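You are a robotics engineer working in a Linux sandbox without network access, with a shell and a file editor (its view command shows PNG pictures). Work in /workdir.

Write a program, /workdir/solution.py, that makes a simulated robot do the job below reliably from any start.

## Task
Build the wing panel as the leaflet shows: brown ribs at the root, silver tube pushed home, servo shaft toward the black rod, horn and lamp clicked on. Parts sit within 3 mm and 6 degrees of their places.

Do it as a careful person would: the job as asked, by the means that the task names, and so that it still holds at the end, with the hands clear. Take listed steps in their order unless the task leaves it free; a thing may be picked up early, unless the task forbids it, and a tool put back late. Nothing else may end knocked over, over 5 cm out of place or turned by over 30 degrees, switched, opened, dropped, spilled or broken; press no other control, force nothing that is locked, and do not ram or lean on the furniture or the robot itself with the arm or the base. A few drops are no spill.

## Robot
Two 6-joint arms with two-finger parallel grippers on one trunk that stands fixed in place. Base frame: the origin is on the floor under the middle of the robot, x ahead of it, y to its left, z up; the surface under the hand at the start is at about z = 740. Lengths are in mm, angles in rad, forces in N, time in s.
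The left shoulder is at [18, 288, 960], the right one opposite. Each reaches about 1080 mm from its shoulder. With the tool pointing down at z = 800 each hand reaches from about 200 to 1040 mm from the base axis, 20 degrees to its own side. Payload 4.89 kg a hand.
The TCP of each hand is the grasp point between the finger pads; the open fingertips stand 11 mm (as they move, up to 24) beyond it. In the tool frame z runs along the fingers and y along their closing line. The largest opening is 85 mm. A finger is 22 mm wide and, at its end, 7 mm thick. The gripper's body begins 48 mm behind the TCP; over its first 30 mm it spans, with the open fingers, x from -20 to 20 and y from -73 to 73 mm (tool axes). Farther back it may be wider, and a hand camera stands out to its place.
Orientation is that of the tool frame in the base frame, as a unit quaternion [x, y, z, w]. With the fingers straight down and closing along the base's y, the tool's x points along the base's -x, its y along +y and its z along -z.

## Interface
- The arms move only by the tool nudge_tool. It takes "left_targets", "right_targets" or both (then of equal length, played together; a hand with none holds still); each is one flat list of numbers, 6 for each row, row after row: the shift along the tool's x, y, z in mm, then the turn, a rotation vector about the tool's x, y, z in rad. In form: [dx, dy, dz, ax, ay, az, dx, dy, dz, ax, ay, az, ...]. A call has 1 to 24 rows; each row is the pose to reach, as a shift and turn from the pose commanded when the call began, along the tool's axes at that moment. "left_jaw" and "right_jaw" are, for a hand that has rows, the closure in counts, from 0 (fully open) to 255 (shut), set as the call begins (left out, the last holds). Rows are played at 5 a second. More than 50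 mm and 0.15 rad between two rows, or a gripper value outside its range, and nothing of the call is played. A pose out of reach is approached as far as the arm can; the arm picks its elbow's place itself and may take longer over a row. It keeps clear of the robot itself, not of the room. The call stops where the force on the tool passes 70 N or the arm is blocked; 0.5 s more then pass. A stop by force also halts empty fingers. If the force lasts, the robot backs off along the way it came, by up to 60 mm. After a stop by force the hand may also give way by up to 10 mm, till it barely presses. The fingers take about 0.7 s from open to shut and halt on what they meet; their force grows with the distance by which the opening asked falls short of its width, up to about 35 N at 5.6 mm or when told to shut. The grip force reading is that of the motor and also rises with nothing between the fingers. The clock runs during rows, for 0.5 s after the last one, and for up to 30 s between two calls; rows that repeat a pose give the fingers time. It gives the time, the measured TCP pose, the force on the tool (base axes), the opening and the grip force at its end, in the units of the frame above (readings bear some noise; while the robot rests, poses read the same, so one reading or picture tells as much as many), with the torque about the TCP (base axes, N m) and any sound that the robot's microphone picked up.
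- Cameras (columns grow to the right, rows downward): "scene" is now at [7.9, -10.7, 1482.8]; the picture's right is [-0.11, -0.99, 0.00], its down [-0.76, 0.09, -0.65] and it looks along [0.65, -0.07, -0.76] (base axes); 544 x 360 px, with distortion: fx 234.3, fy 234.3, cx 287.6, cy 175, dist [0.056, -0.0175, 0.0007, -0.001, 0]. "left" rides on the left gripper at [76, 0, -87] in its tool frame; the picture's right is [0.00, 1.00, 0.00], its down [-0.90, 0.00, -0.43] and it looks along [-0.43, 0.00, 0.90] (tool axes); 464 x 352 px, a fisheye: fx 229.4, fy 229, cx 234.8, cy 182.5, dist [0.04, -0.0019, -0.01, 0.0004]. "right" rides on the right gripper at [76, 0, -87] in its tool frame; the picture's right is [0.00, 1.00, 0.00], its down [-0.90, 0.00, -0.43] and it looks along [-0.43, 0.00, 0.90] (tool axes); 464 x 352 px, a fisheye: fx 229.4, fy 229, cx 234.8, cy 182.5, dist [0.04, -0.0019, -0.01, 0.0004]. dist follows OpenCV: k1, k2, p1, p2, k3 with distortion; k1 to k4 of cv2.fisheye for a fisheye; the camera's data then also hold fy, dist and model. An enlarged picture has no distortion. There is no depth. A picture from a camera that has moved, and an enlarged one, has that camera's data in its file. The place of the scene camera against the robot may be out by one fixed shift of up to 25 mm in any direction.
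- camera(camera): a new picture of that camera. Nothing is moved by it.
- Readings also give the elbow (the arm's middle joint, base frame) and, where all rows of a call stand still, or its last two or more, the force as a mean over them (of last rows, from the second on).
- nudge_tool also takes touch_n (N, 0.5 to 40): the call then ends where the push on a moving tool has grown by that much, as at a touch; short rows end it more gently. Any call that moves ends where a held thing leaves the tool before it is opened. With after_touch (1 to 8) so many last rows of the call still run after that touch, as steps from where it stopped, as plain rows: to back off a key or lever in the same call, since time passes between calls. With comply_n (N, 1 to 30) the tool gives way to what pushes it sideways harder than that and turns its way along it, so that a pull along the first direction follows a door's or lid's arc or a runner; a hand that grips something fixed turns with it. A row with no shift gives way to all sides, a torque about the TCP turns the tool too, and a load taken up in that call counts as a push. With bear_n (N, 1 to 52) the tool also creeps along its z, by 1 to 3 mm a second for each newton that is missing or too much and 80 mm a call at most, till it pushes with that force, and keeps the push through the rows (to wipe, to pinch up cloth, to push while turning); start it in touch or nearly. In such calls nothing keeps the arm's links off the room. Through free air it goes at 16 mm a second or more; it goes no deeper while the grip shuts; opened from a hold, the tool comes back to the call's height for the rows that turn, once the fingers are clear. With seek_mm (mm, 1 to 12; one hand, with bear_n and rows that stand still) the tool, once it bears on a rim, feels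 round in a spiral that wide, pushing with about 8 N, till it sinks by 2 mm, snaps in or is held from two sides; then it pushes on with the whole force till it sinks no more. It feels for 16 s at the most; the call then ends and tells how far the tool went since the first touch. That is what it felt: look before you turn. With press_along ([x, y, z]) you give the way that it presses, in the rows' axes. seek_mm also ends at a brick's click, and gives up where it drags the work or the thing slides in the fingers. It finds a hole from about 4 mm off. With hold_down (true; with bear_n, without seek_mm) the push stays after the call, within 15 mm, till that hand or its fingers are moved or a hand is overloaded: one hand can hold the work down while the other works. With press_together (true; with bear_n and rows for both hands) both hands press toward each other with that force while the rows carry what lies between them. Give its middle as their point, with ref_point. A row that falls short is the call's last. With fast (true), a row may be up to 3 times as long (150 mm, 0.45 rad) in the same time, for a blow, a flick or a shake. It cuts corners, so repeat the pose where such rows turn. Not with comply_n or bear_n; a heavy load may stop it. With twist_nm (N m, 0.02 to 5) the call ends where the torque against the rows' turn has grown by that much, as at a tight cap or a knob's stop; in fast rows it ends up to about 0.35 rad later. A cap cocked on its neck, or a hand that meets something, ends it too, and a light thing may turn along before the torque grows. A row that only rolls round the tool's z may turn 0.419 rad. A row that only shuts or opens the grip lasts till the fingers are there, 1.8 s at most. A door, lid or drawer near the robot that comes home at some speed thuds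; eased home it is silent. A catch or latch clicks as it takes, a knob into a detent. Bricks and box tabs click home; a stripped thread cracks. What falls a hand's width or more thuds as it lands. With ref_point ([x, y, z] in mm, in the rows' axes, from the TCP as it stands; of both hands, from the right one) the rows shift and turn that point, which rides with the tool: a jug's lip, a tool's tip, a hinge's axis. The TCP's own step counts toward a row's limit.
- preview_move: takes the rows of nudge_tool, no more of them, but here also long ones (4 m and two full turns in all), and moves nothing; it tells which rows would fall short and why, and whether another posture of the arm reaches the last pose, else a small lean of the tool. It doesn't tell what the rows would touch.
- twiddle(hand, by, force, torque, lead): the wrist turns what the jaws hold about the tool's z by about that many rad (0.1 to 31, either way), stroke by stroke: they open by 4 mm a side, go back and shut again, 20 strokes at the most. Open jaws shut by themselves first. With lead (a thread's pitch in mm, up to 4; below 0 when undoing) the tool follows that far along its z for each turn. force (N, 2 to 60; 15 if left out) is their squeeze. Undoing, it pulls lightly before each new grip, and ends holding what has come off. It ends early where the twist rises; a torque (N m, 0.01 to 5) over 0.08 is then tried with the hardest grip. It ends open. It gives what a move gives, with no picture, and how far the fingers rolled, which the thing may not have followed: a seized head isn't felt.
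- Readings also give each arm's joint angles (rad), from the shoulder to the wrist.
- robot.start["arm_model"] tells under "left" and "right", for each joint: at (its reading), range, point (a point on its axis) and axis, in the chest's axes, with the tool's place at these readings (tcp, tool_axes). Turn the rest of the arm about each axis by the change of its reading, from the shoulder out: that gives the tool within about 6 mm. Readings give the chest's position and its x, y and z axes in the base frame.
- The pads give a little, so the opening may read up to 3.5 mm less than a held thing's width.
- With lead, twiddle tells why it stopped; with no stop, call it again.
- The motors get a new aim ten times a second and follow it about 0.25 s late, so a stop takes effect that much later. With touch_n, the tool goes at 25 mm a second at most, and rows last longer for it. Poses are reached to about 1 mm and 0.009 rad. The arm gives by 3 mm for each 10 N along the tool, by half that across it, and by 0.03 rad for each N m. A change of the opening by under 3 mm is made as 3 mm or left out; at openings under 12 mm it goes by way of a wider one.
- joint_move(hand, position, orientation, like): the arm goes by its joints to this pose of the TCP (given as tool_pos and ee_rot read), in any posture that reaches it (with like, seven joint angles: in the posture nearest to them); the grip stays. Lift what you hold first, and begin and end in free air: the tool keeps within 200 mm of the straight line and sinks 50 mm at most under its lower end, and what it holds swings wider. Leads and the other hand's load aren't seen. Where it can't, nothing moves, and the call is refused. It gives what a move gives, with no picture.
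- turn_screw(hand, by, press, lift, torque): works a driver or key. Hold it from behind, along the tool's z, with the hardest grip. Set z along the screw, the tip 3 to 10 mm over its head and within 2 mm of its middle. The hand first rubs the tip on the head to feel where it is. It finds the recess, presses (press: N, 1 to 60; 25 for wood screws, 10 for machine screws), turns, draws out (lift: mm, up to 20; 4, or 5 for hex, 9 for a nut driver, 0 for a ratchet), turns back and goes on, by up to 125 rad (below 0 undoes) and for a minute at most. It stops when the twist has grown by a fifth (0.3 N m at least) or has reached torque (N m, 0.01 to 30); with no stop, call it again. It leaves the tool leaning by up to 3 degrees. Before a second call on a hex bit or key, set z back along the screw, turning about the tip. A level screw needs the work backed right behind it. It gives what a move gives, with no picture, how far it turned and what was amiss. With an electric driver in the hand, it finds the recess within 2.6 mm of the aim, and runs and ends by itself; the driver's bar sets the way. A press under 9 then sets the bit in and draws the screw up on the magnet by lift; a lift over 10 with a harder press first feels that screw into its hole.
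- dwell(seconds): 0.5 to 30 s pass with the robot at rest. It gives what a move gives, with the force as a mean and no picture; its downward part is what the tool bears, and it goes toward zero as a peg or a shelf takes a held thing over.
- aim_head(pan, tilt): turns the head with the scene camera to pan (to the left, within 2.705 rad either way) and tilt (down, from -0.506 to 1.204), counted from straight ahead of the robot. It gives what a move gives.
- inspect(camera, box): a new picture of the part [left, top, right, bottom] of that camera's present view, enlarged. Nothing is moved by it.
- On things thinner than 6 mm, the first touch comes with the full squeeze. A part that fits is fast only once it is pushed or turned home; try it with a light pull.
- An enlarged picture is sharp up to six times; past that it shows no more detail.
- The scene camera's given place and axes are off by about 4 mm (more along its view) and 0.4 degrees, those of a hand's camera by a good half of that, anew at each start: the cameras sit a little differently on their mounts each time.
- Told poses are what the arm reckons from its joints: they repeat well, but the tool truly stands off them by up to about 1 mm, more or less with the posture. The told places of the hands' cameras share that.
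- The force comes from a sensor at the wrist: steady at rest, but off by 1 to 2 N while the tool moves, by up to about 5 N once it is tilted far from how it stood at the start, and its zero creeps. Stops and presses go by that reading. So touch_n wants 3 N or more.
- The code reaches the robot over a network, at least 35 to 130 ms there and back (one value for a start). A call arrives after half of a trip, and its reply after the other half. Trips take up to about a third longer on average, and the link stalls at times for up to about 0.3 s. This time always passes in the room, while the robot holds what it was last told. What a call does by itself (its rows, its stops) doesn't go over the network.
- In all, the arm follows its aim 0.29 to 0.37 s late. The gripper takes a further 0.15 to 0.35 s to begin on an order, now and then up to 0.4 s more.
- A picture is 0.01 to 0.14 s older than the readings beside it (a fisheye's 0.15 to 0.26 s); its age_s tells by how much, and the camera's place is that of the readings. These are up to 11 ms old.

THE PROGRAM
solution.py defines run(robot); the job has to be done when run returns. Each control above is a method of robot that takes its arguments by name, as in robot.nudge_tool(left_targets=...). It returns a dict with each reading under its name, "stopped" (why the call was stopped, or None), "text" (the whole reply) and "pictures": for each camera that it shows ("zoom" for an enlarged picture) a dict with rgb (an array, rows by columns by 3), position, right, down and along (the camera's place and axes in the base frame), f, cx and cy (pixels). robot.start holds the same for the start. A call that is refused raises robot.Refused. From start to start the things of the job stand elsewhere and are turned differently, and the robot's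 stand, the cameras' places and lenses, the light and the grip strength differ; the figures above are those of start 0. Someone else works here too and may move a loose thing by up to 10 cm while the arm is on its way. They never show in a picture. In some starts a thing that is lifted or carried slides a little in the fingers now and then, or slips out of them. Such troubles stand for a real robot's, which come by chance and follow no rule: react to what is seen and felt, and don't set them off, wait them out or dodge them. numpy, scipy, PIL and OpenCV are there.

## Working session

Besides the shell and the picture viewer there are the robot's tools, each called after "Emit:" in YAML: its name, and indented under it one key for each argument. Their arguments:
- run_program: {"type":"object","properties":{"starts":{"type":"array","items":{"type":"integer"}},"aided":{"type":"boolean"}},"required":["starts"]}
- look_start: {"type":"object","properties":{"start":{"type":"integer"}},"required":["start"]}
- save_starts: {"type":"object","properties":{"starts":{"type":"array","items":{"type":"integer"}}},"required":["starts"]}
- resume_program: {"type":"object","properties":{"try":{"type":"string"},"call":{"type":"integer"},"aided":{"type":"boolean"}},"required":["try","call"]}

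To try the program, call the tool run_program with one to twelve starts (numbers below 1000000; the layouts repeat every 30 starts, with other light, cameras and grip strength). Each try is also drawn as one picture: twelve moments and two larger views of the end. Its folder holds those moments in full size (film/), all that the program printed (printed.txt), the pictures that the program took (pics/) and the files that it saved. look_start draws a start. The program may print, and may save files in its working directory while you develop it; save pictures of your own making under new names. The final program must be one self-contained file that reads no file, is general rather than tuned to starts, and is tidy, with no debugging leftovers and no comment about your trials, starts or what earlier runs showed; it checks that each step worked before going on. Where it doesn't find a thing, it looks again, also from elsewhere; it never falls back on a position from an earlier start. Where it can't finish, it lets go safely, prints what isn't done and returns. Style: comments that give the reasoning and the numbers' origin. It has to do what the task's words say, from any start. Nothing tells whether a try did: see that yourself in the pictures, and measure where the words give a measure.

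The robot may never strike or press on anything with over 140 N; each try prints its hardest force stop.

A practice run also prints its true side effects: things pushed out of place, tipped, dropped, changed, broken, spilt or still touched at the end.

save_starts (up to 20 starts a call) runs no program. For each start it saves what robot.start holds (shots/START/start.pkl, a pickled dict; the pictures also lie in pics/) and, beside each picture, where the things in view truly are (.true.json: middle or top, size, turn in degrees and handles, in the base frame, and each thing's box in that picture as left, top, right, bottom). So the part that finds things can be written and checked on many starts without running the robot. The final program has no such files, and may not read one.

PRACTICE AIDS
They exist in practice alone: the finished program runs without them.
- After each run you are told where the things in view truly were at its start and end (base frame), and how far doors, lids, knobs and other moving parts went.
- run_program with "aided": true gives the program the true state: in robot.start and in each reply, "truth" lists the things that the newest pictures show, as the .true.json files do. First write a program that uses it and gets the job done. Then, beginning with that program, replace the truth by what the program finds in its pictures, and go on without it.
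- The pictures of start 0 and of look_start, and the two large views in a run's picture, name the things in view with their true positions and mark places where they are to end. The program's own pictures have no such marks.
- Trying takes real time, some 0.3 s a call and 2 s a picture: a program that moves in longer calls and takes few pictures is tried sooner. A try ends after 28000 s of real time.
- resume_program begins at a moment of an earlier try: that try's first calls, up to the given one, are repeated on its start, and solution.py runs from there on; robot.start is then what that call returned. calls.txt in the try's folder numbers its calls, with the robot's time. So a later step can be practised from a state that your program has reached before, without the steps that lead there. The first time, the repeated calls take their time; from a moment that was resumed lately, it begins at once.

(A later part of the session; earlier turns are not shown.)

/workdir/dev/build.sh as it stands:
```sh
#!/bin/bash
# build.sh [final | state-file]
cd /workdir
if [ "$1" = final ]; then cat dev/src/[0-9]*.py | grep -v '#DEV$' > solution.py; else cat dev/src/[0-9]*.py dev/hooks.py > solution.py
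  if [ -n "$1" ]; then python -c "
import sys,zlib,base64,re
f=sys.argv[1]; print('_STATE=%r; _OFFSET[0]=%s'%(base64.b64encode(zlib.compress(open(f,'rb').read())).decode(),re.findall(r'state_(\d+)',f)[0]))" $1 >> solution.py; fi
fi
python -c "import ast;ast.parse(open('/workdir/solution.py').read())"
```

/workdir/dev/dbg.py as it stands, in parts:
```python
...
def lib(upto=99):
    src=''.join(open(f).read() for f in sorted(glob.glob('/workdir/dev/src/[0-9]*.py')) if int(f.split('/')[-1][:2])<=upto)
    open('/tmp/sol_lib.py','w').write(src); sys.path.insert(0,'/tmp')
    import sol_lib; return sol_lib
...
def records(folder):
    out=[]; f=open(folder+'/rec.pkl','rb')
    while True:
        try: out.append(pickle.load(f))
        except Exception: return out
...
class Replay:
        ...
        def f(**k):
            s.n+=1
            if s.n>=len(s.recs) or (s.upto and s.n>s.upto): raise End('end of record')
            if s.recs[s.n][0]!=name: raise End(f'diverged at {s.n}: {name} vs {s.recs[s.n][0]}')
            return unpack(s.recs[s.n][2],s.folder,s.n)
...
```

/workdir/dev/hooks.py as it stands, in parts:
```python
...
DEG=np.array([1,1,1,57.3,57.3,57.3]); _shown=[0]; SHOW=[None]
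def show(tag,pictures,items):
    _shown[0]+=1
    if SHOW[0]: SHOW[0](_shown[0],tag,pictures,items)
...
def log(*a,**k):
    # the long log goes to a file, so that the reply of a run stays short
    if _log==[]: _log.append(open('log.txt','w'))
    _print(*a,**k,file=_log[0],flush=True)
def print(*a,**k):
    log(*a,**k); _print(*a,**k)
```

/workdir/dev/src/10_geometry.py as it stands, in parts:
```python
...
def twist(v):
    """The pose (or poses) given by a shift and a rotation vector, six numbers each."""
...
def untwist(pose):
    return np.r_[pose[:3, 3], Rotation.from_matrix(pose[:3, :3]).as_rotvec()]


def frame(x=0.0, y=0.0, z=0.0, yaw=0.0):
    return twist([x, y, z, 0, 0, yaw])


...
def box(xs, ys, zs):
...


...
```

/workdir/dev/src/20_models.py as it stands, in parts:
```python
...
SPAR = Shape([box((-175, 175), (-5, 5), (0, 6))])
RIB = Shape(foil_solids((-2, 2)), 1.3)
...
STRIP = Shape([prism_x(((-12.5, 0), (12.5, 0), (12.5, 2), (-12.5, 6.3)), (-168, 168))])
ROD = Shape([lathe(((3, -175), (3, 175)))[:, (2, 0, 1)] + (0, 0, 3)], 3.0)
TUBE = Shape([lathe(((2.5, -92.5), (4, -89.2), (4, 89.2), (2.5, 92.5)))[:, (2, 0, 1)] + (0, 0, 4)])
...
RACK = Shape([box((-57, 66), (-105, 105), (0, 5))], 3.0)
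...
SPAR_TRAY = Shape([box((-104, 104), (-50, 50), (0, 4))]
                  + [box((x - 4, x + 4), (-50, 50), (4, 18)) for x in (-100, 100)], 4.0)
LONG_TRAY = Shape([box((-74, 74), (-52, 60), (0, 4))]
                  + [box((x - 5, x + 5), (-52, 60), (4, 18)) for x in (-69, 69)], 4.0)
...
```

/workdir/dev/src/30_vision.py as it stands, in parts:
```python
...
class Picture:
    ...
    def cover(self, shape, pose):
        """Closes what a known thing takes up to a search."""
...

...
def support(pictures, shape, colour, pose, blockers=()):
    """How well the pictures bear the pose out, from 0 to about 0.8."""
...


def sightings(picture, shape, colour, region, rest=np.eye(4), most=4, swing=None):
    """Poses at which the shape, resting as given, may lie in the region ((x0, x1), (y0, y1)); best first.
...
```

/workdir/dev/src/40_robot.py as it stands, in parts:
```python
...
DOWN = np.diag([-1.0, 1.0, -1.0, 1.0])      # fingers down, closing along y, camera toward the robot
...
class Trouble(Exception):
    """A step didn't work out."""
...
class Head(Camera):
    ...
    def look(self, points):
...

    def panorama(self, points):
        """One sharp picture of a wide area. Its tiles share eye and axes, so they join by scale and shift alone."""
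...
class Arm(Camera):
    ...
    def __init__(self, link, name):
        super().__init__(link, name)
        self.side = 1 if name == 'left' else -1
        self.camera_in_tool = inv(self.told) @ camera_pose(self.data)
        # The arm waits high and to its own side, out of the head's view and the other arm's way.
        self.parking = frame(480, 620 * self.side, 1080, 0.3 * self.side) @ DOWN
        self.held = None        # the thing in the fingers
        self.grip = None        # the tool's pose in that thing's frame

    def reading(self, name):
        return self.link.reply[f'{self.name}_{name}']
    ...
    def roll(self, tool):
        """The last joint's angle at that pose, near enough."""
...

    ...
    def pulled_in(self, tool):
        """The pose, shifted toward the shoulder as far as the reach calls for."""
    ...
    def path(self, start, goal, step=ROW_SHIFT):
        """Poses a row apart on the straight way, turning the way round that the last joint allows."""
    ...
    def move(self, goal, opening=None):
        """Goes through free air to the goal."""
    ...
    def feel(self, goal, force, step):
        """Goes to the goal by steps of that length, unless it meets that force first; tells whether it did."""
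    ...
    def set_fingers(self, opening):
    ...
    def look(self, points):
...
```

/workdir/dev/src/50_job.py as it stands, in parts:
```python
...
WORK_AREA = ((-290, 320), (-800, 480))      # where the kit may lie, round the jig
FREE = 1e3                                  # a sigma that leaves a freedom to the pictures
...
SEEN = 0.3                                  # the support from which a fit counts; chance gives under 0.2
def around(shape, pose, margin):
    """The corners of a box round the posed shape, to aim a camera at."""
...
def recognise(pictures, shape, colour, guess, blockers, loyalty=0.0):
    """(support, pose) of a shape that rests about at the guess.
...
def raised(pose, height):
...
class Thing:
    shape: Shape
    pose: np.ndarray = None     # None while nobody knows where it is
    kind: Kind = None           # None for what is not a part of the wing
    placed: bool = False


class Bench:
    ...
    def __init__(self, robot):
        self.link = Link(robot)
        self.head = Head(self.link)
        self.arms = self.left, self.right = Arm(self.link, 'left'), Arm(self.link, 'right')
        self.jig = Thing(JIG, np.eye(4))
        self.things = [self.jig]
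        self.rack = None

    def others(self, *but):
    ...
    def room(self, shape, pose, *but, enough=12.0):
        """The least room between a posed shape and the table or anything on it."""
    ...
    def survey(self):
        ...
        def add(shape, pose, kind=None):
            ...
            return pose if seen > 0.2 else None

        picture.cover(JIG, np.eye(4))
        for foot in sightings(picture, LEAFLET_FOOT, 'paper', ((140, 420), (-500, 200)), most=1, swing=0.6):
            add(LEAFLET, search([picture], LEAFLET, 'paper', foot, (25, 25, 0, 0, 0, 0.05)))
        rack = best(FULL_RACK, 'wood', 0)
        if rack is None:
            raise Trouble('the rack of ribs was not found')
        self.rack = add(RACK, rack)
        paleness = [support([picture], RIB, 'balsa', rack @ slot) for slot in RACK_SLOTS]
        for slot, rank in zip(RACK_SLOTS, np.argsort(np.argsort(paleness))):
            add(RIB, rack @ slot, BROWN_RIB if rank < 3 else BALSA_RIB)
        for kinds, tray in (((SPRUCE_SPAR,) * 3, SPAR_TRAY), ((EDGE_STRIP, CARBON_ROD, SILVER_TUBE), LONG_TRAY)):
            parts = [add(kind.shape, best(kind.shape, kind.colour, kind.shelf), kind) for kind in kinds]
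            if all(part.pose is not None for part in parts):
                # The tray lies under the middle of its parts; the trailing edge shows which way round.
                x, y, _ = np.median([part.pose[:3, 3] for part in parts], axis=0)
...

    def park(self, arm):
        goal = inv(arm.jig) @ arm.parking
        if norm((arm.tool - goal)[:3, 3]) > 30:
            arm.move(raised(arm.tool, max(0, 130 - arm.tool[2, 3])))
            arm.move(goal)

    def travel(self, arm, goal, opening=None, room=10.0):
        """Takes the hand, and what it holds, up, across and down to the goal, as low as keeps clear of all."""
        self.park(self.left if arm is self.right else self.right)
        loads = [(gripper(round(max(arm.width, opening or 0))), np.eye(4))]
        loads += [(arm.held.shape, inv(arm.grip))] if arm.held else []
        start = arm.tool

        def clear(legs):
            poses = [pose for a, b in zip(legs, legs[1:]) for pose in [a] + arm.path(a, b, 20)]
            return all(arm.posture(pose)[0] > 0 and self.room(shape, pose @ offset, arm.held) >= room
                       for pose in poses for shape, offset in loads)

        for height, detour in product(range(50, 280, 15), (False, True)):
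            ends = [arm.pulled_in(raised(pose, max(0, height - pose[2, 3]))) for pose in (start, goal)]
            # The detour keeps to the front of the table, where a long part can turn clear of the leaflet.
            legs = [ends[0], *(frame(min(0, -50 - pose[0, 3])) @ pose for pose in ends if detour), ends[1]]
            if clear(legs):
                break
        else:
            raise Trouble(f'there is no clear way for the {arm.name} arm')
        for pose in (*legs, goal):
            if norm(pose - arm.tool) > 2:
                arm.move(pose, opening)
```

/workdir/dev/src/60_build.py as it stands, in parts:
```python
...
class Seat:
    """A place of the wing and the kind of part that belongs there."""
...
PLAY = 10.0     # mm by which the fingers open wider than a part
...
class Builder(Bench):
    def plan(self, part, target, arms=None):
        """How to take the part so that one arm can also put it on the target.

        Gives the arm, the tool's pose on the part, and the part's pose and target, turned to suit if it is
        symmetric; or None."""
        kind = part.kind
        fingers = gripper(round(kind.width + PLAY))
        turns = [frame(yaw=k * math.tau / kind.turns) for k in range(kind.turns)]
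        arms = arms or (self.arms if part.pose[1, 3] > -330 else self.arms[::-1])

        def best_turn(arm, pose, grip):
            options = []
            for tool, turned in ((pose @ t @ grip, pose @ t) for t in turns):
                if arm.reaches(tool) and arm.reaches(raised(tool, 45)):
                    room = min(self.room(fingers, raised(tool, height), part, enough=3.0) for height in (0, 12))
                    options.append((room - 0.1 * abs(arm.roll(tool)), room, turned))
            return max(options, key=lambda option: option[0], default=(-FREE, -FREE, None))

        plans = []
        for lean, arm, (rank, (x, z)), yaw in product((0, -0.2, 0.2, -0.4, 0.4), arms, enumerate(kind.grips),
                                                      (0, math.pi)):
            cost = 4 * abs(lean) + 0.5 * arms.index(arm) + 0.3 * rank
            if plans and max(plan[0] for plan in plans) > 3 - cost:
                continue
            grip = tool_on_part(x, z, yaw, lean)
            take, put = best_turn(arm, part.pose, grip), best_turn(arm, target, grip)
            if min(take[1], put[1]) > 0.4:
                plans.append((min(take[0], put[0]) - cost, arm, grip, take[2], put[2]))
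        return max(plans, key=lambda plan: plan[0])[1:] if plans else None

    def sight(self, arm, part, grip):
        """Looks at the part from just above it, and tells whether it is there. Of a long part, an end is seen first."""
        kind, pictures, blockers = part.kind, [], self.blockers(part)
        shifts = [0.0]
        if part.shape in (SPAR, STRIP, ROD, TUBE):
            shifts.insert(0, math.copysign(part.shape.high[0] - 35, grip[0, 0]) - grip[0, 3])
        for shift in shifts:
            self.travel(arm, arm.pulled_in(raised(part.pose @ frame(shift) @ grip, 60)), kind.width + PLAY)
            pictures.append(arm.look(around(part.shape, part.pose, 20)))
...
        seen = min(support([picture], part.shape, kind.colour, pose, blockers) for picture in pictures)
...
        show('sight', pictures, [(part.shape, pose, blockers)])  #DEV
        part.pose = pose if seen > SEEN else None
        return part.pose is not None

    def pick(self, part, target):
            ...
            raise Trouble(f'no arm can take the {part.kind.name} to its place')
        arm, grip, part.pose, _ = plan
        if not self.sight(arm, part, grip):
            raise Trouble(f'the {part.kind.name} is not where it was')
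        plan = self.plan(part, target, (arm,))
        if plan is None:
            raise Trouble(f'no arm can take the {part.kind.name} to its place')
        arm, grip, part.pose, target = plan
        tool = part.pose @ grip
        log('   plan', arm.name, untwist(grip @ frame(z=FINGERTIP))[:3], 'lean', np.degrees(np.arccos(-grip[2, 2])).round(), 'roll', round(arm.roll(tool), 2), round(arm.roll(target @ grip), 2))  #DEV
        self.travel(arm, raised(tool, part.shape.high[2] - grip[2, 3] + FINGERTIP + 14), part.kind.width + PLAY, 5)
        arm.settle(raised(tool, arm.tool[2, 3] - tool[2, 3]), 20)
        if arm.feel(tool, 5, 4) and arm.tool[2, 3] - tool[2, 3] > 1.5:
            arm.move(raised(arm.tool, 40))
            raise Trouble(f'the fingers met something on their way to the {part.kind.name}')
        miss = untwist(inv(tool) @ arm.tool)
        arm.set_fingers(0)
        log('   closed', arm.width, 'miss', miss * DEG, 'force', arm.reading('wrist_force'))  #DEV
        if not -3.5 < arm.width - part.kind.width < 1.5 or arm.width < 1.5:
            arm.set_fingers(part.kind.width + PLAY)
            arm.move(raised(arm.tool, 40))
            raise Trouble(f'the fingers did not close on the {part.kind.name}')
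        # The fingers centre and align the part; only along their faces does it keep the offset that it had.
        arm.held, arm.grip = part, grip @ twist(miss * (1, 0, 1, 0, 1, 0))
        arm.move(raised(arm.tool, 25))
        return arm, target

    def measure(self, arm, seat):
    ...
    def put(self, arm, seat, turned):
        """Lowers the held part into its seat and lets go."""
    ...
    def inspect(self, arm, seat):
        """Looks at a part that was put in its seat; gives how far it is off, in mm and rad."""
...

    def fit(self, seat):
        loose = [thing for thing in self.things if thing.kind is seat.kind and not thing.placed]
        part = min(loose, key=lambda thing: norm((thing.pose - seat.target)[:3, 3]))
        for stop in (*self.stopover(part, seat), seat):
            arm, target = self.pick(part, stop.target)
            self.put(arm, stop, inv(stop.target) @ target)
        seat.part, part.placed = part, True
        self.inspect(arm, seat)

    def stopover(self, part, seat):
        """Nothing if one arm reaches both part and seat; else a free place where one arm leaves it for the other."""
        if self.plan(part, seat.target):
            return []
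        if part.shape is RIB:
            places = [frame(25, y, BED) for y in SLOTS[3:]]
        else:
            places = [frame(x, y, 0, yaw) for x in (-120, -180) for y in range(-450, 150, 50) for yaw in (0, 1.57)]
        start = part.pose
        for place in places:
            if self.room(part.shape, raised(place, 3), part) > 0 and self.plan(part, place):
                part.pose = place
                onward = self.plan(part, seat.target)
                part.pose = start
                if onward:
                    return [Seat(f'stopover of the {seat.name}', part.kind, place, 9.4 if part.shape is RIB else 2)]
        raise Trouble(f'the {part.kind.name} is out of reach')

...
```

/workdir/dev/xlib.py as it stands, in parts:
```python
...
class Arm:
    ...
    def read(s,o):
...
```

```bash
cd /workdir && python - <<'EOF'
p='/workdir/dev/src/50_job.py'; s=open(p).read()
s=s.replace("""    placed: bool = False
""","""    placed: bool = False
    trace: np.ndarray = None    # where it was last, before it went missing
""")
s=s.replace("""        self.rack = None
""","").replace("self.rack = add(RACK, rack)","add(RACK, rack)")
s=s.replace("""    def park(self, arm):""","""    def views(self, point):
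        \"\"\"Pictures in which to look for a missing part: the head's, then the hands', from that point outward.\"\"\"
        yield self.panorama()
        spots = product(*(np.linspace(low + 100, high - 100, round((high - low) / 220)) for low, high in WORK_AREA))
        for x, y in (point[:2], *sorted(spots, key=lambda spot: norm(spot - point[:2]))):
            arm = self.left if y > -250 else self.right
            self.travel(arm, arm.pulled_in(frame(x, y, 170) @ DOWN), 0)
            yield arm.look(box((x - 140, x + 140), (y - 140, y + 140), (0,)))

    def guesses(self, part):
        \"\"\"Poses at which the part may be, the likely ones first.\"\"\"
        kind = part.kind
        if part.trace is not None:
            yield part.trace
        for picture in self.views(np.zeros(3) if part.trace is None else part.trace[:3, 3]):
            blockers = self.blockers(part)
            for thing in self.others(part):
                if thing.shape not in (RACK, SPAR_TRAY, LONG_TRAY):
                    picture.cover(thing.shape, thing.pose)
            fits = [recognise([picture], part.shape, kind.colour, guess, blockers) for height in {0, kind.shelf}
                    for guess in sightings(picture, part.shape, kind.colour, WORK_AREA, frame(z=height), 3)]
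            log('   guesses', [(round(f[0], 2), untwist(f[1])[:3].round()) for f in fits])  #DEV
            yield from (pose for seen, pose in sorted(fits, key=lambda fit: -fit[0]) if seen > 0.2)

    def park(self, arm):""")
s=s.replace("for height, detour in product(range(50, 280, 15), (False, True)):","for height, detour in product(range(80, 280, 15), (False, True)):")
open(p,'w').write(s)

p='/workdir/dev/src/60_build.py'; s=open(p).read()
a=s.index("    def sight(self"); b=s.index("        tool = part.pose @ grip\n")
s=s[:a]+'''    def sight(self, part, target):
        """Looks at the part from where the hand will take it; gives that hand, or None if the part isn't there.

        Of a long part, an end is seen first."""
        plan = self.plan(part, target) or self.plan(part, part.pose, room=-FREE)
        if plan is None:
            return None
        arm, grip, part.pose, _ = plan
        kind, pictures, blockers = part.kind, [], self.blockers(part)
        shifts = [0.0]
        if part.shape in (SPAR, STRIP, ROD, TUBE):
            shifts.insert(0, math.copysign(part.shape.high[0] - 35, grip[0, 0]) - grip[0, 3])
        for shift in shifts:
            self.travel(arm, arm.pulled_in(raised(part.pose @ frame(shift) @ grip, 60)), kind.width + PLAY)
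            pictures.append(arm.look(around(part.shape, part.pose, 20)))
        _, pose = recognise(pictures, part.shape, kind.colour, part.pose, blockers, 0.04)
        seen = min(support([picture], part.shape, kind.colour, pose, blockers) for picture in pictures)
        log('   sight', untwist(inv(part.pose) @ pose) * DEG, round(seen, 2))  #DEV
        show('sight', pictures, [(part.shape, pose, blockers)])  #DEV
        part.pose = pose
        return arm if seen > SEEN else None

    def find(self, part, target):
        """Goes from guess to guess until a hand sees the part; gives that hand."""
        part.trace = part.trace if part.pose is None else part.pose
        for part.pose in self.guesses(part):
            arm = self.sight(part, target)
            if arm:
                return arm
            part.pose = None
        raise Trouble(f'the {part.kind.name} was not found')

    def pick(self, arm, part, target):
        """Takes the part that the arm has just seen; gives the target, turned to suit."""
        arm, grip, part.pose, target = self.plan(part, target, (arm,))
'''+s[b:]
s=s.replace("def plan(self, part, target, arms=None):","def plan(self, part, target, arms=None, room=0.4):")
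s=s.replace("""                    room = min(self.room(fingers, raised(tool, height), part, enough=3.0) for height in (0, 12))
                    options.append((room - 0.1 * abs(arm.roll(tool)), room, turned))""","""                    gap = min(self.room(fingers, raised(tool, height), part, enough=3.0) for height in (0, 12))
                    options.append((gap - 0.1 * abs(arm.roll(tool)), gap, turned))""")
s=s.replace("if min(take[1], put[1]) > 0.4:","if min(take[1], put[1]) > room:")
s=s.replace("""        arm.held, arm.grip = part, grip @ twist(miss * (1, 0, 1, 0, 1, 0))
        arm.move(raised(arm.tool, 25))
        return arm, target
""","""        arm.held, arm.grip, arm.origin = part, grip @ twist(miss * (1, 0, 1, 0, 1, 0)), arm.tool
        arm.move(raised(arm.tool, 25))
        return target

    def let_go(self, arm):
        \"\"\"Frees the hand after trouble: what it still holds goes back to where it was taken.\"\"\"
        part = arm.held
        if part and arm.width > part.kind.width - 3.5:
            self.travel(arm, raised(arm.origin, 30))
            arm.feel(arm.origin, 5, 3)
            arm.held, part.pose = None, arm.tool @ inv(arm.grip)
            arm.set_fingers(part.kind.width + PLAY)
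        elif part:
            log('   DROP at', untwist(inv(arm.origin @ inv(arm.grip)) @ arm.tool @ inv(arm.grip)) * DEG)  #DEV
            arm.held, part.pose = None, arm.origin @ inv(arm.grip)
        arm.move(raised(arm.tool, max(0, 100 - arm.tool[2, 3])))
""")
a=s.index("    def fit(self, seat):"); b=s.index("    def stopover(")
s=s[:a]+'''    def fit(self, seat):
        """Gets a part into the seat, with as many new beginnings as slips and moved parts call for."""
        loose = [thing for thing in self.things if thing.kind is seat.kind and not thing.placed]
        part = min(loose, key=lambda thing: FREE if thing.pose is None else norm((thing.pose - seat.target)[:3, 3]))
        for _ in range(6):
            try:
                arm = self.find(part, seat.target)
                stop = seat if self.plan(part, seat.target) else self.stopover(part, seat)
                if not self.plan(part, stop.target, (arm,)):
                    arm = self.find(part, stop.target)
                target = self.pick(arm, part, stop.target)
                self.put(arm, stop, inv(stop.target) @ target)
                if stop is seat:
                    seat.part, part.placed = part, True
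                    self.inspect(arm, seat)
                    return
            except Trouble as trouble:
                print(f'{seat.name}: {trouble}')
                for arm in self.arms:
                    self.let_go(arm)
        raise Trouble(f'the {seat.name} could not be fitted')

'''+s[b:]
s=s.replace('''        """Nothing if one arm reaches both part and seat; else a free place where one arm leaves it for the other."""
        if self.plan(part, seat.target):
            return []
''','''        """A free place where one arm can leave the part for the other, which reaches the seat."""
''').replace("return [Seat(f'stopover of the {seat.name}', part.kind, place, 9.4 if part.shape is RIB else 2)]","return Seat(f'stopover of the {seat.name}', part.kind, place, 9.4 if part.shape is RIB else 2)")
open(p,'w').write(s)
p='/workdir/dev/src/40_robot.py'; s=open(p).read()
s=s.replace("""        self.grip = None        # the tool's pose in that thing's frame
""","""        self.grip = None        # the tool's pose in that thing's frame
        self.origin = None      # the tool's pose as it took that thing
""")
open(p,'w').write(s)
EOF
dev/build.sh
python - <<'EOF'
import sys; sys.path.insert(0,'/workdir/dev')
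from dbg import *
S=lib()
R=records('/workdir/runs/015_start0')
from numpy.linalg import inv,norm
def tool(r,h):
    T=S.frame(*r[h+'_tool_pos']); T[:3,:3]=S.Rotation.from_quat(r[h+'_ee_rot']).as_matrix(); return T
last=R[0][2]
for n,(name,k,r) in enumerate(R):
    if name=='nudge_tool':
        h='left' if 'left_targets' in k else 'right'
        rows=np.array(k[h+'_targets']).reshape(-1,6)
        goal=tool(last,h)@S.twist(rows[-1]); e=S.untwist(inv(goal)@tool(r,h))
        if 100<n<165: print(n,h[0],len(rows),(rows[-1]*[1,1,1,57,57,57]).round(1),'->',e*[1,1,1,57,57,57],'T' if 'touch_n' in k else '','stop' if r['stopped'] else '')
    if 'left_tool_pos' in r: last=r
EOF
```

```text
101 r 1 [ 0.  0. -0. -0.  0. -0.] -> [ 0.01  0.1  -0.1   0.   -0.    0.  ]  
102 r 2 [  0.   0. -25.   0.  -0.   0.] -> [-0.66 -0.38 -0.2   0.    0.11 -0.  ]  
103 r 2 [  0.1   0.  -30.6   0.   -0.   -0. ] -> [ 0.45 -0.04  0.49 -0.   -0.11  0.  ]  
104 r 12 [ 44.4 450.4  -0.2   0.   -0.   -3.4] -> [ 1.87  0.22  1.24  0.31 -0.08 -0.25]  
105 r 2 [-1.9 -0.2  7.3 -0.3  0.1  0.3] -> [-0.32 -0.09 -0.73 -0.26 -0.2   0.2 ]  
106 r 2 [ 0.3  0.1  6.7  0.3  0.2 -0.2] -> [-0.51  0.12  0.77  0.2   0.37 -0.25]  
107 r 2 [ 0.5 -0.1 -0.8 -0.2 -0.4  0.3] -> [-0.31 -0.28 -0.43 -0.26 -0.2   0.2 ]  
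108 r 2 [ 0.3  0.3  0.4  0.3  0.2 -0.2] -> [ 0.59  0.02 -0.33  0.31 -0.08 -0.25]  
109 r 2 [-0.6 -0.   0.3 -0.3  0.1  0.3] -> [-0.61 -0.09  0.57 -0.37  0.37  0.2 ]  
112 r 2 [-0.7  0.4  3.4  0.4 -0.4 -0.1] -> [ 0.49  0.71 -0.17  0.33 -0.06  0.07]  
113 r 2 [-0.5 -0.7  0.2 -0.3  0.1 -0.1] -> [-0.01 -0.39 -0.27 -0.36 -0.17  0.07]  
114 r 2 [ 0.   0.4  0.3  0.4  0.2 -0.1] -> [-0.01 -0.39 -0.07  0.33 -0.06  0.07]  
115 r 2 [ 0.   0.4  0.1 -0.3  0.1 -0.1] -> [-0.21  0.11  0.83 -0.24  0.28 -0.27]  
116 r 11 [ 0.1 -0.2 13.6  0.2 -0.3  0.3] -> [-0.19 -0.09 -2.37 -0.13 -0.06  0.19] T 
117 r 1 [ 0. -0.  0.  0.  0. -0.] -> [ 0.2  -0.    1.9   0.46 -0.   -0.  ]  
118 r 1 [-0.  0.  0.  0.  0.  0.] -> [ 0.   0.   0.1  0.  -0.  -0. ]  
119 r 3 [ -0.   -0.3 -50.   -0.    0.   -0. ] -> [ 0.12 -0.02 -0.    0.   -0.    0.  ]  
122 r 14 [ -15.9 -541.3   16.1   -0.3    0.1    3. ] -> [-1.13 -0.33  1.41 -0.37  0.13 -0.28]  
124 r 2 [ 3.  -0.4 26.5  0.4 -0.1  0.3] -> [-0.04  0.58  0.37  0.16 -0.33  0.26]  
125 r 2 [ 0.  -0.6  0.  -0.2  0.3 -0.3] -> [ 0.01 -0.32 -0.1   0.17  0.12  0.26]  
126 r 2 [-0.   0.3  0.1 -0.2 -0.1 -0.3] -> [ 0.01 -0.32  0.    0.18  0.23 -0.31]  
127 r 2 [-0.   0.3 -0.  -0.2 -0.2  0.3] -> [ 0.17  0.67  0.2  -0.41 -0.43  0.26]  
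128 r 2 [-0.2 -0.7 -0.2  0.4  0.4 -0.3] -> [ 0.01 -0.32 -0.3   0.06  0.12 -0.31]  
129 r 9 [-0.1  0.4 31.9 -0.1 -0.1  0.3] -> [-0.04 -0.31 -0.23  0.06  0.24  0.26] T 
130 r 1 [-0. -0.  0.  0.  0.  0.] -> [-0.   0.   0.1  0.  -0.  -0. ]  
131 r 1 [ 0. -0.  0.  0.  0.  0.] -> [ 0.  0.  0.  0. -0. -0.]  
132 r 2 [  0.1  -0.  -25.   -0.   -0.    0. ] -> [-0.13  0.2   0.5   0.    0.   -0.  ]  
133 r 2 [  0.1  -0.  -16.2  -0.   -0.   -0. ] -> [-0.13 -0.1  -0.67 -0.   -0.11  0.  ]  
134 r 13 [ 42.5 495.4  -6.6  -0.1   0.   -3.6] -> [ 2.9   0.02  0.2   0.09  0.08 -0.16]  
135 r 2 [-2.9 -0.  -0.2 -0.1 -0.1  0.2] -> [-0.2   0.11  0.2   0.09  0.08 -0.16]  
136 r 2 [ 0.2 -0.1  5.8 -0.1 -0.1  0.2] -> [-0.39  0.01 -0.71  0.09  0.08 -0.16]  
137 r 2 [ 0.4 -0.   0.7 -0.1 -0.1  0.2] -> [-0.29  0.01  0.6  -0.37 -0.04  0.41]  
138 r 2 [ 0.3 -0.  -0.6  0.4  0.  -0.4] -> [ 0.61  0.11 -0.3   0.09 -0.49 -0.16]  
139 r 2 [-0.6 -0.1  0.3 -0.1  0.5  0.2] -> [-0.19  0.01  0.3   0.09  0.08 -0.05]  
142 r 2 [0.4 0.1 4.  0.  0.1 0.2] -> [-0.73  0.01  0.03 -0.15  0.38  0.22]  
143 r 2 [ 0.7 -0.  -0.   0.2 -0.4 -0.2] -> [ 0.27  0.11  0.13 -0.04 -0.07 -0.35]  
144 r 2 [-0.3 -0.1 -0.1  0.   0.1  0.4] -> [ 0.27  0.11  0.03 -0.04 -0.07  0.22]  
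145 r 2 [-0.3 -0.1 -0.   0.   0.1 -0.2] -> [ 0.27  0.01  0.03 -0.04 -0.07  0.22]  
146 r 11 [-0.4  0.  14.4  0.   0.1 -0.2] -> [-0.39  0.11 -2.57 -0.04 -0.07 -0.35] T stop
147 r 1 [0. 0. 0. 0. 0. 0.] -> [ 0.  0.  0.  0. -0.  0.]  
148 r 1 [0. 0. 0. 0. 0. 0.] -> [ 0.  0.  0.  0. -0.  0.]  
149 r 3 [  0.3  -0.1 -50.   -0.   -0.   -0. ] -> [-0.08 -0.13 -0.3   0.    0.    0.  ]  
152 r 14 [  -7.3 -556.6   16.5   -0.1   -0.2    3.5] -> [ 0.88 -0.06  1.05 -0.15 -0.1   0.06]  
154 r 2 [ 1.2 -0.1 26.9  0.2  0.1 -0. ] -> [-0.29  0.38  0.01 -0.17 -0.12  0.04]  
155 r 2 [ 0.3 -0.4 -0.   0.2  0.1 -0. ] -> [-0.45 -0.61  0.    0.3   0.44  0.04]  
156 r 2 [ 0.4  0.6  0.  -0.3 -0.4 -0. ] -> [ 0.58 -0.07 -0.2  -0.17 -0.12  0.04]  
157 r 2 [-0.6  0.1  0.2  0.2  0.1 -0. ] -> [-0.2   0.27  0.1  -0.06 -0.12  0.04]  
158 r 2 [ 0.2 -0.3 -0.1  0.1  0.1 -0. ] -> [-0.2   0.17  0.1  -0.06 -0.12  0.04]  
159 r 9 [ 0.2 -0.2 31.9  0.1  0.1 -0. ] -> [ 0.24  0.07 -0.19  0.4  -0.13  0.04] T 
160 r 1 [ 0.  0. -0.  0. -0. -0.] -> [ 0.   -0.   -0.   -0.   -0.   -0.57]  
161 r 1 [-0.  0.  0. -0.  0. -0.] -> [ 0. -0.  0.  0.  0.  0.]  
162 r 2 [ -0.   -0.2 -25.   -0.    0.    0. ] -> [ 0.47  0.17  0.2   0.    0.11 -0.  ]  
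163 r 2 [  0.   -0.1 -15.9  -0.   -0.   -0. ] -> [-0.92  0.13 -0.04 -0.   -0.11  0.  ]  
164 r 13 [ 32.9 509.9 -10.4  -0.4  -0.1  -2.8] -> [-2.15 -0.63 -1.1  -0.37  0.33  0.18]  
```

```bash
cd /workdir && python - <<'EOF'
import sys; sys.path.insert(0,'/workdir/dev')
from dbg import *
S=lib()
R=records('/workdir/runs/015_start0')
from numpy.linalg import inv,norm
def tool(r,h):
    T=S.frame(*r[h+'_tool_pos']); T[:3,:3]=S.Rotation.from_quat(r[h+'_ee_rot']).as_matrix(); return T
cmd={h:tool(R[0][2],h) for h in('left','right')}
np.set_printoptions(precision=3)
for n,(name,k,r) in enumerate(R):
    if name=='nudge_tool':
        h='left' if 'left_targets' in k else 'right'
        rows=np.array(k[h+'_targets']).reshape(-1,6)
        cmd[h]=cmd[h]@S.twist(rows[-1]); T=tool(r,h)
        if r['stopped']: cmd[h]=T
        rv=lambda T:S.Rotation.from_matrix((T@S.DOWN)[:3,:3]).as_rotvec()*100
        if 104<n<150: print(n,h[0],len(rows),cmd[h][:3,3].round(1),rv(cmd[h]).round(2),'|',T[:3,3],rv(T).round(1),'T' if 'touch_n' in k else '','stop' if r['stopped'] else '')
EOF
```

```text
105 r 2 [743.8 115.4 830.2] [ 0.6  -0.19  0.21] | [742.8 114.5 827.3] [ 0.4 -0.4  0. ]  
106 r 2 [743.5 115.5 823.5] [0.15 0.16 0.57] | [743.  114.7 819.8] [-0.4  0.6  0.8]  
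107 r 2 [743.  115.4 824.3] [ 0.5  -0.49  0.12] | [742.8 114.3 821. ] [ 0.4 -0.4  0. ]  
108 r 2 [742.7 115.7 823.8] [ 0.05 -0.14  0.48] | [741.9 114.6 820.9] [-0.6 -0.2  0.8]  
109 r 2 [743.2 115.6 823.5] [0.6  0.01 0.03] | [743.1 114.5 820. ] [0.6 0.6 0. ]  
112 r 2 [744.  116.  820.1] [-0.03 -0.69  0.16] | [743.3 115.6 816.8] [-0.6 -0.2  0. ]  
113 r 2 [744.4 115.3 820. ] [ 0.55 -0.59  0.29] | [743.8 114.5 816.9] [ 0.6 -0.4  0. ]  
114 r 2 [744.4 115.7 819.7] [-0.08 -0.29  0.42] | [743.8 114.5 816.7] [-0.6 -0.2  0. ]  
115 r 2 [744.4 116.1 819.6] [ 0.49 -0.18  0.54] | [744.  115.  815.8] [0.4 0.4 0.6]  
116 r 11 [744.3 116.  806.1] [ 0.07 -0.68  0.07] | [744.  114.8 804.6] [ 0.2 -0.2 -0.2] T 
117 r 1 [744.3 116.  806.1] [ 0.07 -0.68  0.07] | [743.8 114.8 802.7] [-0.6 -0.2 -0.2]  
118 r 1 [744.3 116.  806.1] [ 0.07 -0.68  0.07] | [743.8 114.8 802.6] [-0.6 -0.2 -0.2]  
119 r 3 [744.  115.7 856.1] [ 0.07 -0.68  0.07] | [743.6 114.8 852.6] [-0.6 -0.2 -0.2]  
122 r 14 [ 760.4 -425.6  839.7] [ 0.63 -0.48 -5.23] | [ 759.6 -427.   838.4] [ 0.6  0.2 -5. ]  
124 r 2 [ 757.5 -425.6  813.2] [-0.07 -0.7  -5.77] | [ 756.6 -426.5  811.5] [-0.4 -0.6 -6. ]  
125 r 2 [ 757.5 -426.2  813.2] [ 0.23 -0.12 -5.32] | [ 756.5 -427.4  811.6] [-0.4  0.2 -6. ]  
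126 r 2 [ 757.5 -425.9  813.1] [ 0.53 -0.34 -4.86] | [ 756.5 -427.4  811.5] [-0.4  0.4 -5. ]  
127 r 2 [ 757.5 -425.6  813.1] [ 0.83 -0.76 -5.41] | [ 756.4 -426.4  811.3] [ 0.6 -0.8 -6. ]  
128 r 2 [ 757.7 -426.2  813.3] [ 0.13  0.02 -4.95] | [ 756.5 -427.4  811.8] [-0.2  0.2 -5. ]  
129 r 9 [ 757.8 -425.8  781.3] [ 0.23 -0.2  -5.49] | [ 756.6 -427.4  780.1] [-0.2  0.4 -6. ] T 
130 r 1 [ 757.8 -425.8  781.3] [ 0.23 -0.2  -5.49] | [ 756.6 -427.4  780. ] [-0.2  0.4 -6. ]  
131 r 1 [ 757.8 -425.8  781.3] [ 0.23 -0.2  -5.49] | [ 756.6 -427.4  780. ] [-0.2  0.4 -6. ]  
132 r 2 [ 757.6 -425.9  806.3] [ 0.23 -0.2  -5.49] | [ 756.7 -427.2  804.5] [-0.2  0.4 -6. ]  
133 r 2 [ 757.5 -426.   822.6] [ 0.23 -0.2  -5.49] | [ 756.8 -427.3  821.4] [-0.2  0.2 -6. ]  
134 r 13 [742.2  71.  830.3] [ 0.37 -0.15  0.82] | [741.2  69.8 826.9] [-0.2  0.4  0.6]  
135 r 2 [745.1  71.  830.5] [ 0.52 -0.29  0.54] | [744.3  69.9 826.9] [-0.2  0.4  0.6]  
136 r 2 [745.   70.9 824.7] [ 0.67 -0.42  0.25] | [744.5  69.8 821.8] [-0.2  0.4  0.6]  
137 r 2 [744.6  70.9 824. ] [ 0.82 -0.56 -0.03] | [744.4  69.8 820.5] [ 0.6  0.2 -0.4]  
138 r 2 [744.3  70.9 824.6] [ 0.17 -0.5   0.69] | [743.5  69.9 821.4] [-0.2 -0.6  0.6]  
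139 r 2 [744.9  70.8 824.3] [0.32 0.36 0.4 ] | [744.3  69.8 820.8] [-0.2  0.4  0.4]  
142 r 2 [744.5  70.9 820.3] [ 0.25  0.49 -0.01] | [744.6  69.9 816.8] [ 0.   1.2 -0.4]  
143 r 2 [743.8  70.9 820.3] [-0.02 -0.18  0.37] | [743.6  70.  816.7] [-0.2  0.4  0.6]  
144 r 2 [744.1  70.8 820.4] [-0.08 -0.05 -0.25] | [743.6  70.  816.8] [-0.2  0.4 -0.4]  
145 r 2 [744.3  70.7 820.5] [-0.15  0.07  0.14] | [743.6  69.9 816.8] [-0.2  0.4 -0.4]  
146 r 11 [744.3  70.  805. ] [-0.2  0.4  0.6] | [744.3  70.  805. ] [-0.2  0.4  0.6] T stop
147 r 1 [744.3  70.  805. ] [-0.2  0.4  0.6] | [744.3  70.  805. ] [-0.2  0.4  0.6]  
148 r 1 [744.3  70.  805. ] [-0.2  0.4  0.6] | [744.3  70.  805. ] [-0.2  0.4  0.6]  
149 r 3 [744.2  70.  855. ] [-0.2  0.4  0.6] | [744.3  69.9 855.3] [-0.2  0.4  0.6]  
```

```bash
cd /workdir && cat > solution.py <<'EOF'
import numpy as np
from scipy.spatial.transform import Rotation as R
def run(robot):
    f=open('log.txt','w')
    def go(rows,tag=None):
        r=robot.nudge_tool(left_targets=[float(v) for row in rows for v in row])
        rv=(R.from_quat(r['left_ee_rot'])*R.from_quat([0,1,0,0]).inv()).as_euler('xyz')
        if tag: print(tag,r['left_tool_pos'],np.round(rv*100,1),r['left_joint angles'],file=f)
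    go([[0,0,20*k,0,0,0.1*k] for k in range(1,8)]+[[0,0,140,0,0,.7]]*2,'start')
    for ax in range(6):
        for k in range(12):
            row=np.zeros(6); row[ax]=(0.25 if ax<3 else 0.0025)*(1 if k<8 else -1)
            go([row,row],f'ax{ax}')
    for row in ([2.3,0,0,0,0,0],[2.3,0,0,0,0,0],[2.3,0,0,0,0,0],[-3.3,0,0,0,0,0],[-3.3,0,0,0,0,0],[0,0,0,0,0,.023],[0,0,0,0,0,.023],[0,0,0,0,0,.023],[0,0,0,0,0,-.033],[0,0,0,0,0,-.033]):
        go([row,row],str(row))
    f.close()
EOF
```

```text
(no output)
```

Emit:
run_program:
  starts: [0]
  aided: true

```text
start 0: the program ran to its end; ended at 89 s after 83 calls; force stops 0; side effects: none; picture: runs/016_start0/film.png
truly, at the start (base frame, mm): spruce spar middle [545.0, -56.0, 757.0], turned -89.0 degrees; spruce spar middle [579.0, -56.0, 757.0], turned -89.0 degrees; spruce spar middle [613.0, -55.0, 757.0], turned -89.0 degrees; plywood rib middle [756.0, -426.0, 759.0], turned -93.0 degrees; plywood rib middle [761.0, -336.0, 759.0], turned -93.0 degrees; plywood rib middle [752.0, -486.0, 759.0], turned -93.0 degrees; balsa rib middle [763.0, -306.0, 759.0], turned -93.0 degrees; balsa rib middle [758.0, -396.0, 759.0], turned -93.0 degrees; balsa rib middle [754.0, -456.0, 759.0], turned -93.0 degrees; balsa rib middle [759.0, -366.0, 759.0], turned -93.0 degrees; white wing tip middle [756.0, -569.0, 757.0], turned -76.0 degrees; carbon rod middle [676.0, 358.0, 757.0], turned -3.0 degrees; aluminium joiner tube middle [675.0, 322.0, 758.0], turned -3.0 degrees; trailing edge strip middle [678.0, 401.0, 756.0], turned -3.0 degrees; servo mount middle [988.0, 221.0, 747.0], turned 86.0 degrees; aileron servo middle [784.0, 216.0, 757.0], turned 16.0 degrees
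truly, at the end (base frame, mm): spruce spar middle [545.0, -56.0, 757.0], turned -89.0 degrees; spruce spar middle [579.0, -56.0, 757.0], turned -89.0 degrees; spruce spar middle [613.0, -55.0, 757.0], turned -89.0 degrees; plywood rib middle [756.0, -426.0, 759.0], turned -93.0 degrees; plywood rib middle [761.0, -336.0, 759.0], turned -93.0 degrees; plywood rib middle [752.0, -486.0, 759.0], turned -93.0 degrees; balsa rib middle [763.0, -306.0, 759.0], turned -93.0 degrees; balsa rib middle [758.0, -396.0, 759.0], turned -93.0 degrees; balsa rib middle [754.0, -456.0, 759.0], turned -93.0 degrees; balsa rib middle [759.0, -366.0, 759.0], turned -93.0 degrees; white wing tip middle [756.0, -569.0, 757.0], turned -76.0 degrees; carbon rod middle [676.0, 358.0, 757.0], turned -3.0 degrees; aluminium joiner tube middle [675.0, 322.0, 758.0], turned -3.0 degrees; trailing edge strip middle [678.0, 401.0, 756.0], turned -3.0 degrees; servo mount middle [988.0, 221.0, 747.0], turned 86.0 degrees; aileron servo middle [784.0, 216.0, 757.0], turned 16.0 degrees
```

```bash
cd /workdir && cut -d'[' -f1-3 runs/016_start0/log.txt | awk '{k=$0; if(k!=p) print NR, $0; p=k}' | head -73;  tail -10 runs/016_start0/log.txt | cut -d'[' -f1-4
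```

```text
1 start [546.3, 126.0, 929.1] [  0.1   0.4 -69.6] 
2 ax0 [546.2, 126.0, 929.2] [  0.1   0.4 -69.6] 
3 ax0 [546.2, 126.0, 929.1] [  0.1   0.4 -69.6] 
6 ax0 [545.3, 126.1, 929.4] [  0.1   0.4 -69.6] 
7 ax0 [545.5, 127.3, 929.5] [  0.1   0.4 -69.4] 
8 ax0 [545.5, 127.2, 929.5] [  0.1   0.4 -69.6] 
14 ax1 [545.5, 127.2, 929.5] [  0.1   0.4 -69.6] 
15 ax1 [546.2, 127.1, 929.4] [  0.1   0.4 -69.6] 
21 ax1 [546.3, 127.9, 929.6] [  0.1   0.4 -69.4] 
22 ax1 [546.3, 127.9, 929.5] [  0.1   0.4 -69.6] 
23 ax1 [546.5, 127.1, 929.3] [  0.1   0.4 -69.6] 
24 ax1 [546.5, 127.1, 929.4] [  0.1   0.4 -69.6] 
26 ax2 [546.5, 127.1, 929.4] [  0.1   0.4 -69.6] 
28 ax2 [546.2, 126.9, 928.3] [  0.1   0.4 -69.6] 
29 ax2 [546.2, 126.9, 928.4] [  0.1   0.4 -69.6] 
33 ax2 [546.4, 126.9, 927.5] [  0.1   0.4 -69.6] 
35 ax2 [546.6, 127.0, 928.5] [  0.1   0.4 -69.6] 
36 ax2 [546.6, 127.0, 928.4] [  0.1   0.4 -69.6] 
38 ax3 [546.6, 127.0, 928.4] [  0.1   0.4 -69.6] 
39 ax3 [546.6, 127.2, 928.4] [ -0.8  -0.3 -69.4] 
40 ax3 [546.6, 127.1, 928.4] [ -0.8  -0.3 -69.6] 
43 ax3 [546.6, 127.1, 928.5] [ -0.8  -0.3 -69.6] 
44 ax3 [546.7, 127.2, 928.5] [ -2.    0.1 -70.5] 
45 ax3 [546.7, 127.2, 928.5] [ -1.9  -0.1 -70.2] 
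46 ax3 [546.7, 127.2, 928.5] [ -1.9  -0.1 -70.5] 
48 ax3 [546.6, 127.1, 928.6] [ -0.6  -0.  -70.4] 
49 ax3 [546.6, 127.1, 928.5] [ -0.6  -0.  -70.4] 
50 ax4 [546.6, 127.1, 928.5] [ -0.6  -0.  -70.4] 
51 ax4 [546.7, 127.1, 928.5] [ -1.3   0.6 -70.2] 
52 ax4 [546.7, 127.1, 928.6] [ -1.3   0.6 -70.2] 
55 ax4 [546.4, 127.1, 928.2] [ -1.1   1.7 -70.4] 
56 ax4 [546.5, 127.0, 928.3] [ -1.1   1.7 -70.4] 
61 ax4 [546.5, 127.0, 928.4] [ -0.6   1.1 -70.2] 
62 ax5 [546.4, 127.1, 928.3] [ -0.6   1.1 -70.2] 
65 ax5 [546.5, 127.2, 928.4] [ -1.3   0.6 -71.5] 
66 ax5 [546.4, 127.2, 928.3] [ -1.3   0.6 -71.3] 
69 ax5 [546.5, 127.1, 928.4] [ -1.3   0.6 -72.1] 
71 ax5 [546.5, 127.1, 928.4] [ -1.3   0.6 -71.1] 
74 [2.3, 0, 0, 0, 0, 0] [544.5, 128.6, 928.6] 
75 [2.3, 0, 0, 0, 0, 0] [542.7, 130.5, 928.4] 
76 [2.3, 0, 0, 0, 0, 0] [540.9, 131.7, 928.4] 
77 [-3.3, 0, 0, 0, 0, 0] [543.7, 129.4, 928.5] 
78 [-3.3, 0, 0, 0, 0, 0] [545.6, 127.1, 928.6] 
79 [0, 0, 0, 0, 0, 0.023] [545.7, 127.2, 928.7] 
81 [0, 0, 0, 0, 0, 0.023] [545.7, 127.1, 928.7] 
82 [0, 0, 0, 0, 0, -0.033] [545.7, 127.1, 928.7] 
83 [0, 0, 0, 0, 0, -0.033] [545.7, 127.2, 928.8] 
[2.3, 0, 0, 0, 0, 0] [544.5, 128.6, 928.6] [ -1.3   0.6 -71.1] 
[2.3, 0, 0, 0, 0, 0] [542.7, 130.5, 928.4] [ -1.3   0.6 -71.1] 
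[2.3, 0, 0, 0, 0, 0] [540.9, 131.7, 928.4] [ -1.3   0.6 -71.1] 
[-3.3, 0, 0, 0, 0, 0] [543.7, 129.4, 928.5] [ -1.3   0.6 -71.1] 
[-3.3, 0, 0, 0, 0, 0] [545.6, 127.1, 928.6] [ -1.3   0.6 -71.1] 
[0, 0, 0, 0, 0, 0.023] [545.7, 127.2, 928.7] [ -1.3   0.6 -73. ] 
[0, 0, 0, 0, 0, 0.023] [545.7, 127.2, 928.7] [ -1.3   0.6 -76. ] 
[0, 0, 0, 0, 0, 0.023] [545.7, 127.1, 928.7] [ -1.3   0.5 -77.7] 
[0, 0, 0, 0, 0, -0.033] [545.7, 127.1, 928.7] [ -1.3   0.6 -75. ] 
[0, 0, 0, 0, 0, -0.033] [545.7, 127.2, 928.8] [ -1.3   0.6 -71.5] 
```

```bash
cd /workdir && cat > solution.py <<'EOF'
import numpy as np
from scipy.spatial.transform import Rotation as R
def run(robot):
    f=open('log.txt','w'); D=R.from_quat([0,1,0,0])
    def rep(r,tag):
        rv=(R.from_quat(r['left_ee_rot'])*D.inv()).as_euler('ZYX')
        print(tag,r['clock'],r['left_tool_pos'],np.round(rv*100,1),r['stopped'],file=f); return r
    def go(rows,tag=None):
        return rep(robot.nudge_tool(left_targets=[float(v) for row in rows for v in row]),tag)
    r=go([[0,0,20*k,0,0,0.1*k] for k in range(1,8)]+[[0,0,140,0,0,.7]]*2,'start')
    for k in range(8):
        p=[546+.3*k,126-.3*k,929+.2*k]; e=np.array([-0.7+0.003*k,0.002*k,-0.002*k])
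        try:
            r=rep(robot.joint_move(hand='left',position=p,orientation=[float(v) for v in (R.from_euler('ZYX',e)*D).as_quat()],like=r['left_joint angles']),f'jm {np.round(p,1)} {np.round(e*100,1)}')
        except robot.Refused as x: print(x,file=f)
        if k==0: print(r['text'][-400:],file=f)
        if k%2: r=go([[0,0,z,0,0,0] for z in (2,4,6,8,10,10)],'   down')
    z=robot.inspect(camera='left',box=[100,100,200,200])['pictures']['zoom']; print({k:v for k,v in z.items() if k!='rgb'},file=f)
    f.close()
EOF
```

```text
(no output)
```

Emit:
run_program:
  starts: [0]
  aided: true

```text
start 0: the program ran to its end; ended at 17 s after 14 calls; force stops 0; side effects: none; picture: runs/017_start0/film.png
truly, at the start (base frame, mm): spruce spar middle [545.0, -56.0, 757.0], turned -89.0 degrees; spruce spar middle [579.0, -56.0, 757.0], turned -89.0 degrees; spruce spar middle [613.0, -55.0, 757.0], turned -89.0 degrees; plywood rib middle [756.0, -426.0, 759.0], turned -93.0 degrees; plywood rib middle [761.0, -336.0, 759.0], turned -93.0 degrees; plywood rib middle [752.0, -486.0, 759.0], turned -93.0 degrees; balsa rib middle [763.0, -306.0, 759.0], turned -93.0 degrees; balsa rib middle [758.0, -396.0, 759.0], turned -93.0 degrees; balsa rib middle [754.0, -456.0, 759.0], turned -93.0 degrees; balsa rib middle [759.0, -366.0, 759.0], turned -93.0 degrees; white wing tip middle [756.0, -569.0, 757.0], turned -76.0 degrees; carbon rod middle [676.0, 358.0, 757.0], turned -3.0 degrees; aluminium joiner tube middle [675.0, 322.0, 758.0], turned -3.0 degrees; trailing edge strip middle [678.0, 401.0, 756.0], turned -3.0 degrees; servo mount middle [988.0, 221.0, 747.0], turned 86.0 degrees; aileron servo middle [784.0, 216.0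, 757.0], turned 16.0 degrees
truly, at the end (base frame, mm): spruce spar middle [545.0, -56.0, 757.0], turned -89.0 degrees; spruce spar middle [579.0, -56.0, 757.0], turned -89.0 degrees; spruce spar middle [613.0, -55.0, 757.0], turned -89.0 degrees; plywood rib middle [756.0, -426.0, 759.0], turned -93.0 degrees; plywood rib middle [761.0, -336.0, 759.0], turned -93.0 degrees; plywood rib middle [752.0, -486.0, 759.0], turned -93.0 degrees; balsa rib middle [763.0, -306.0, 759.0], turned -93.0 degrees; balsa rib middle [758.0, -396.0, 759.0], turned -93.0 degrees; balsa rib middle [754.0, -456.0, 759.0], turned -93.0 degrees; balsa rib middle [759.0, -366.0, 759.0], turned -93.0 degrees; white wing tip middle [756.0, -569.0, 757.0], turned -76.0 degrees; carbon rod middle [676.0, 358.0, 757.0], turned -3.0 degrees; aluminium joiner tube middle [675.0, 322.0, 758.0], turned -3.0 degrees; trailing edge strip middle [678.0, 401.0, 756.0], turned -3.0 degrees; servo mount middle [988.0, 221.0, 747.0], turned 86.0 degrees; aileron servo middle [784.0, 216.0, 757.0], turned 16.0 degrees
```

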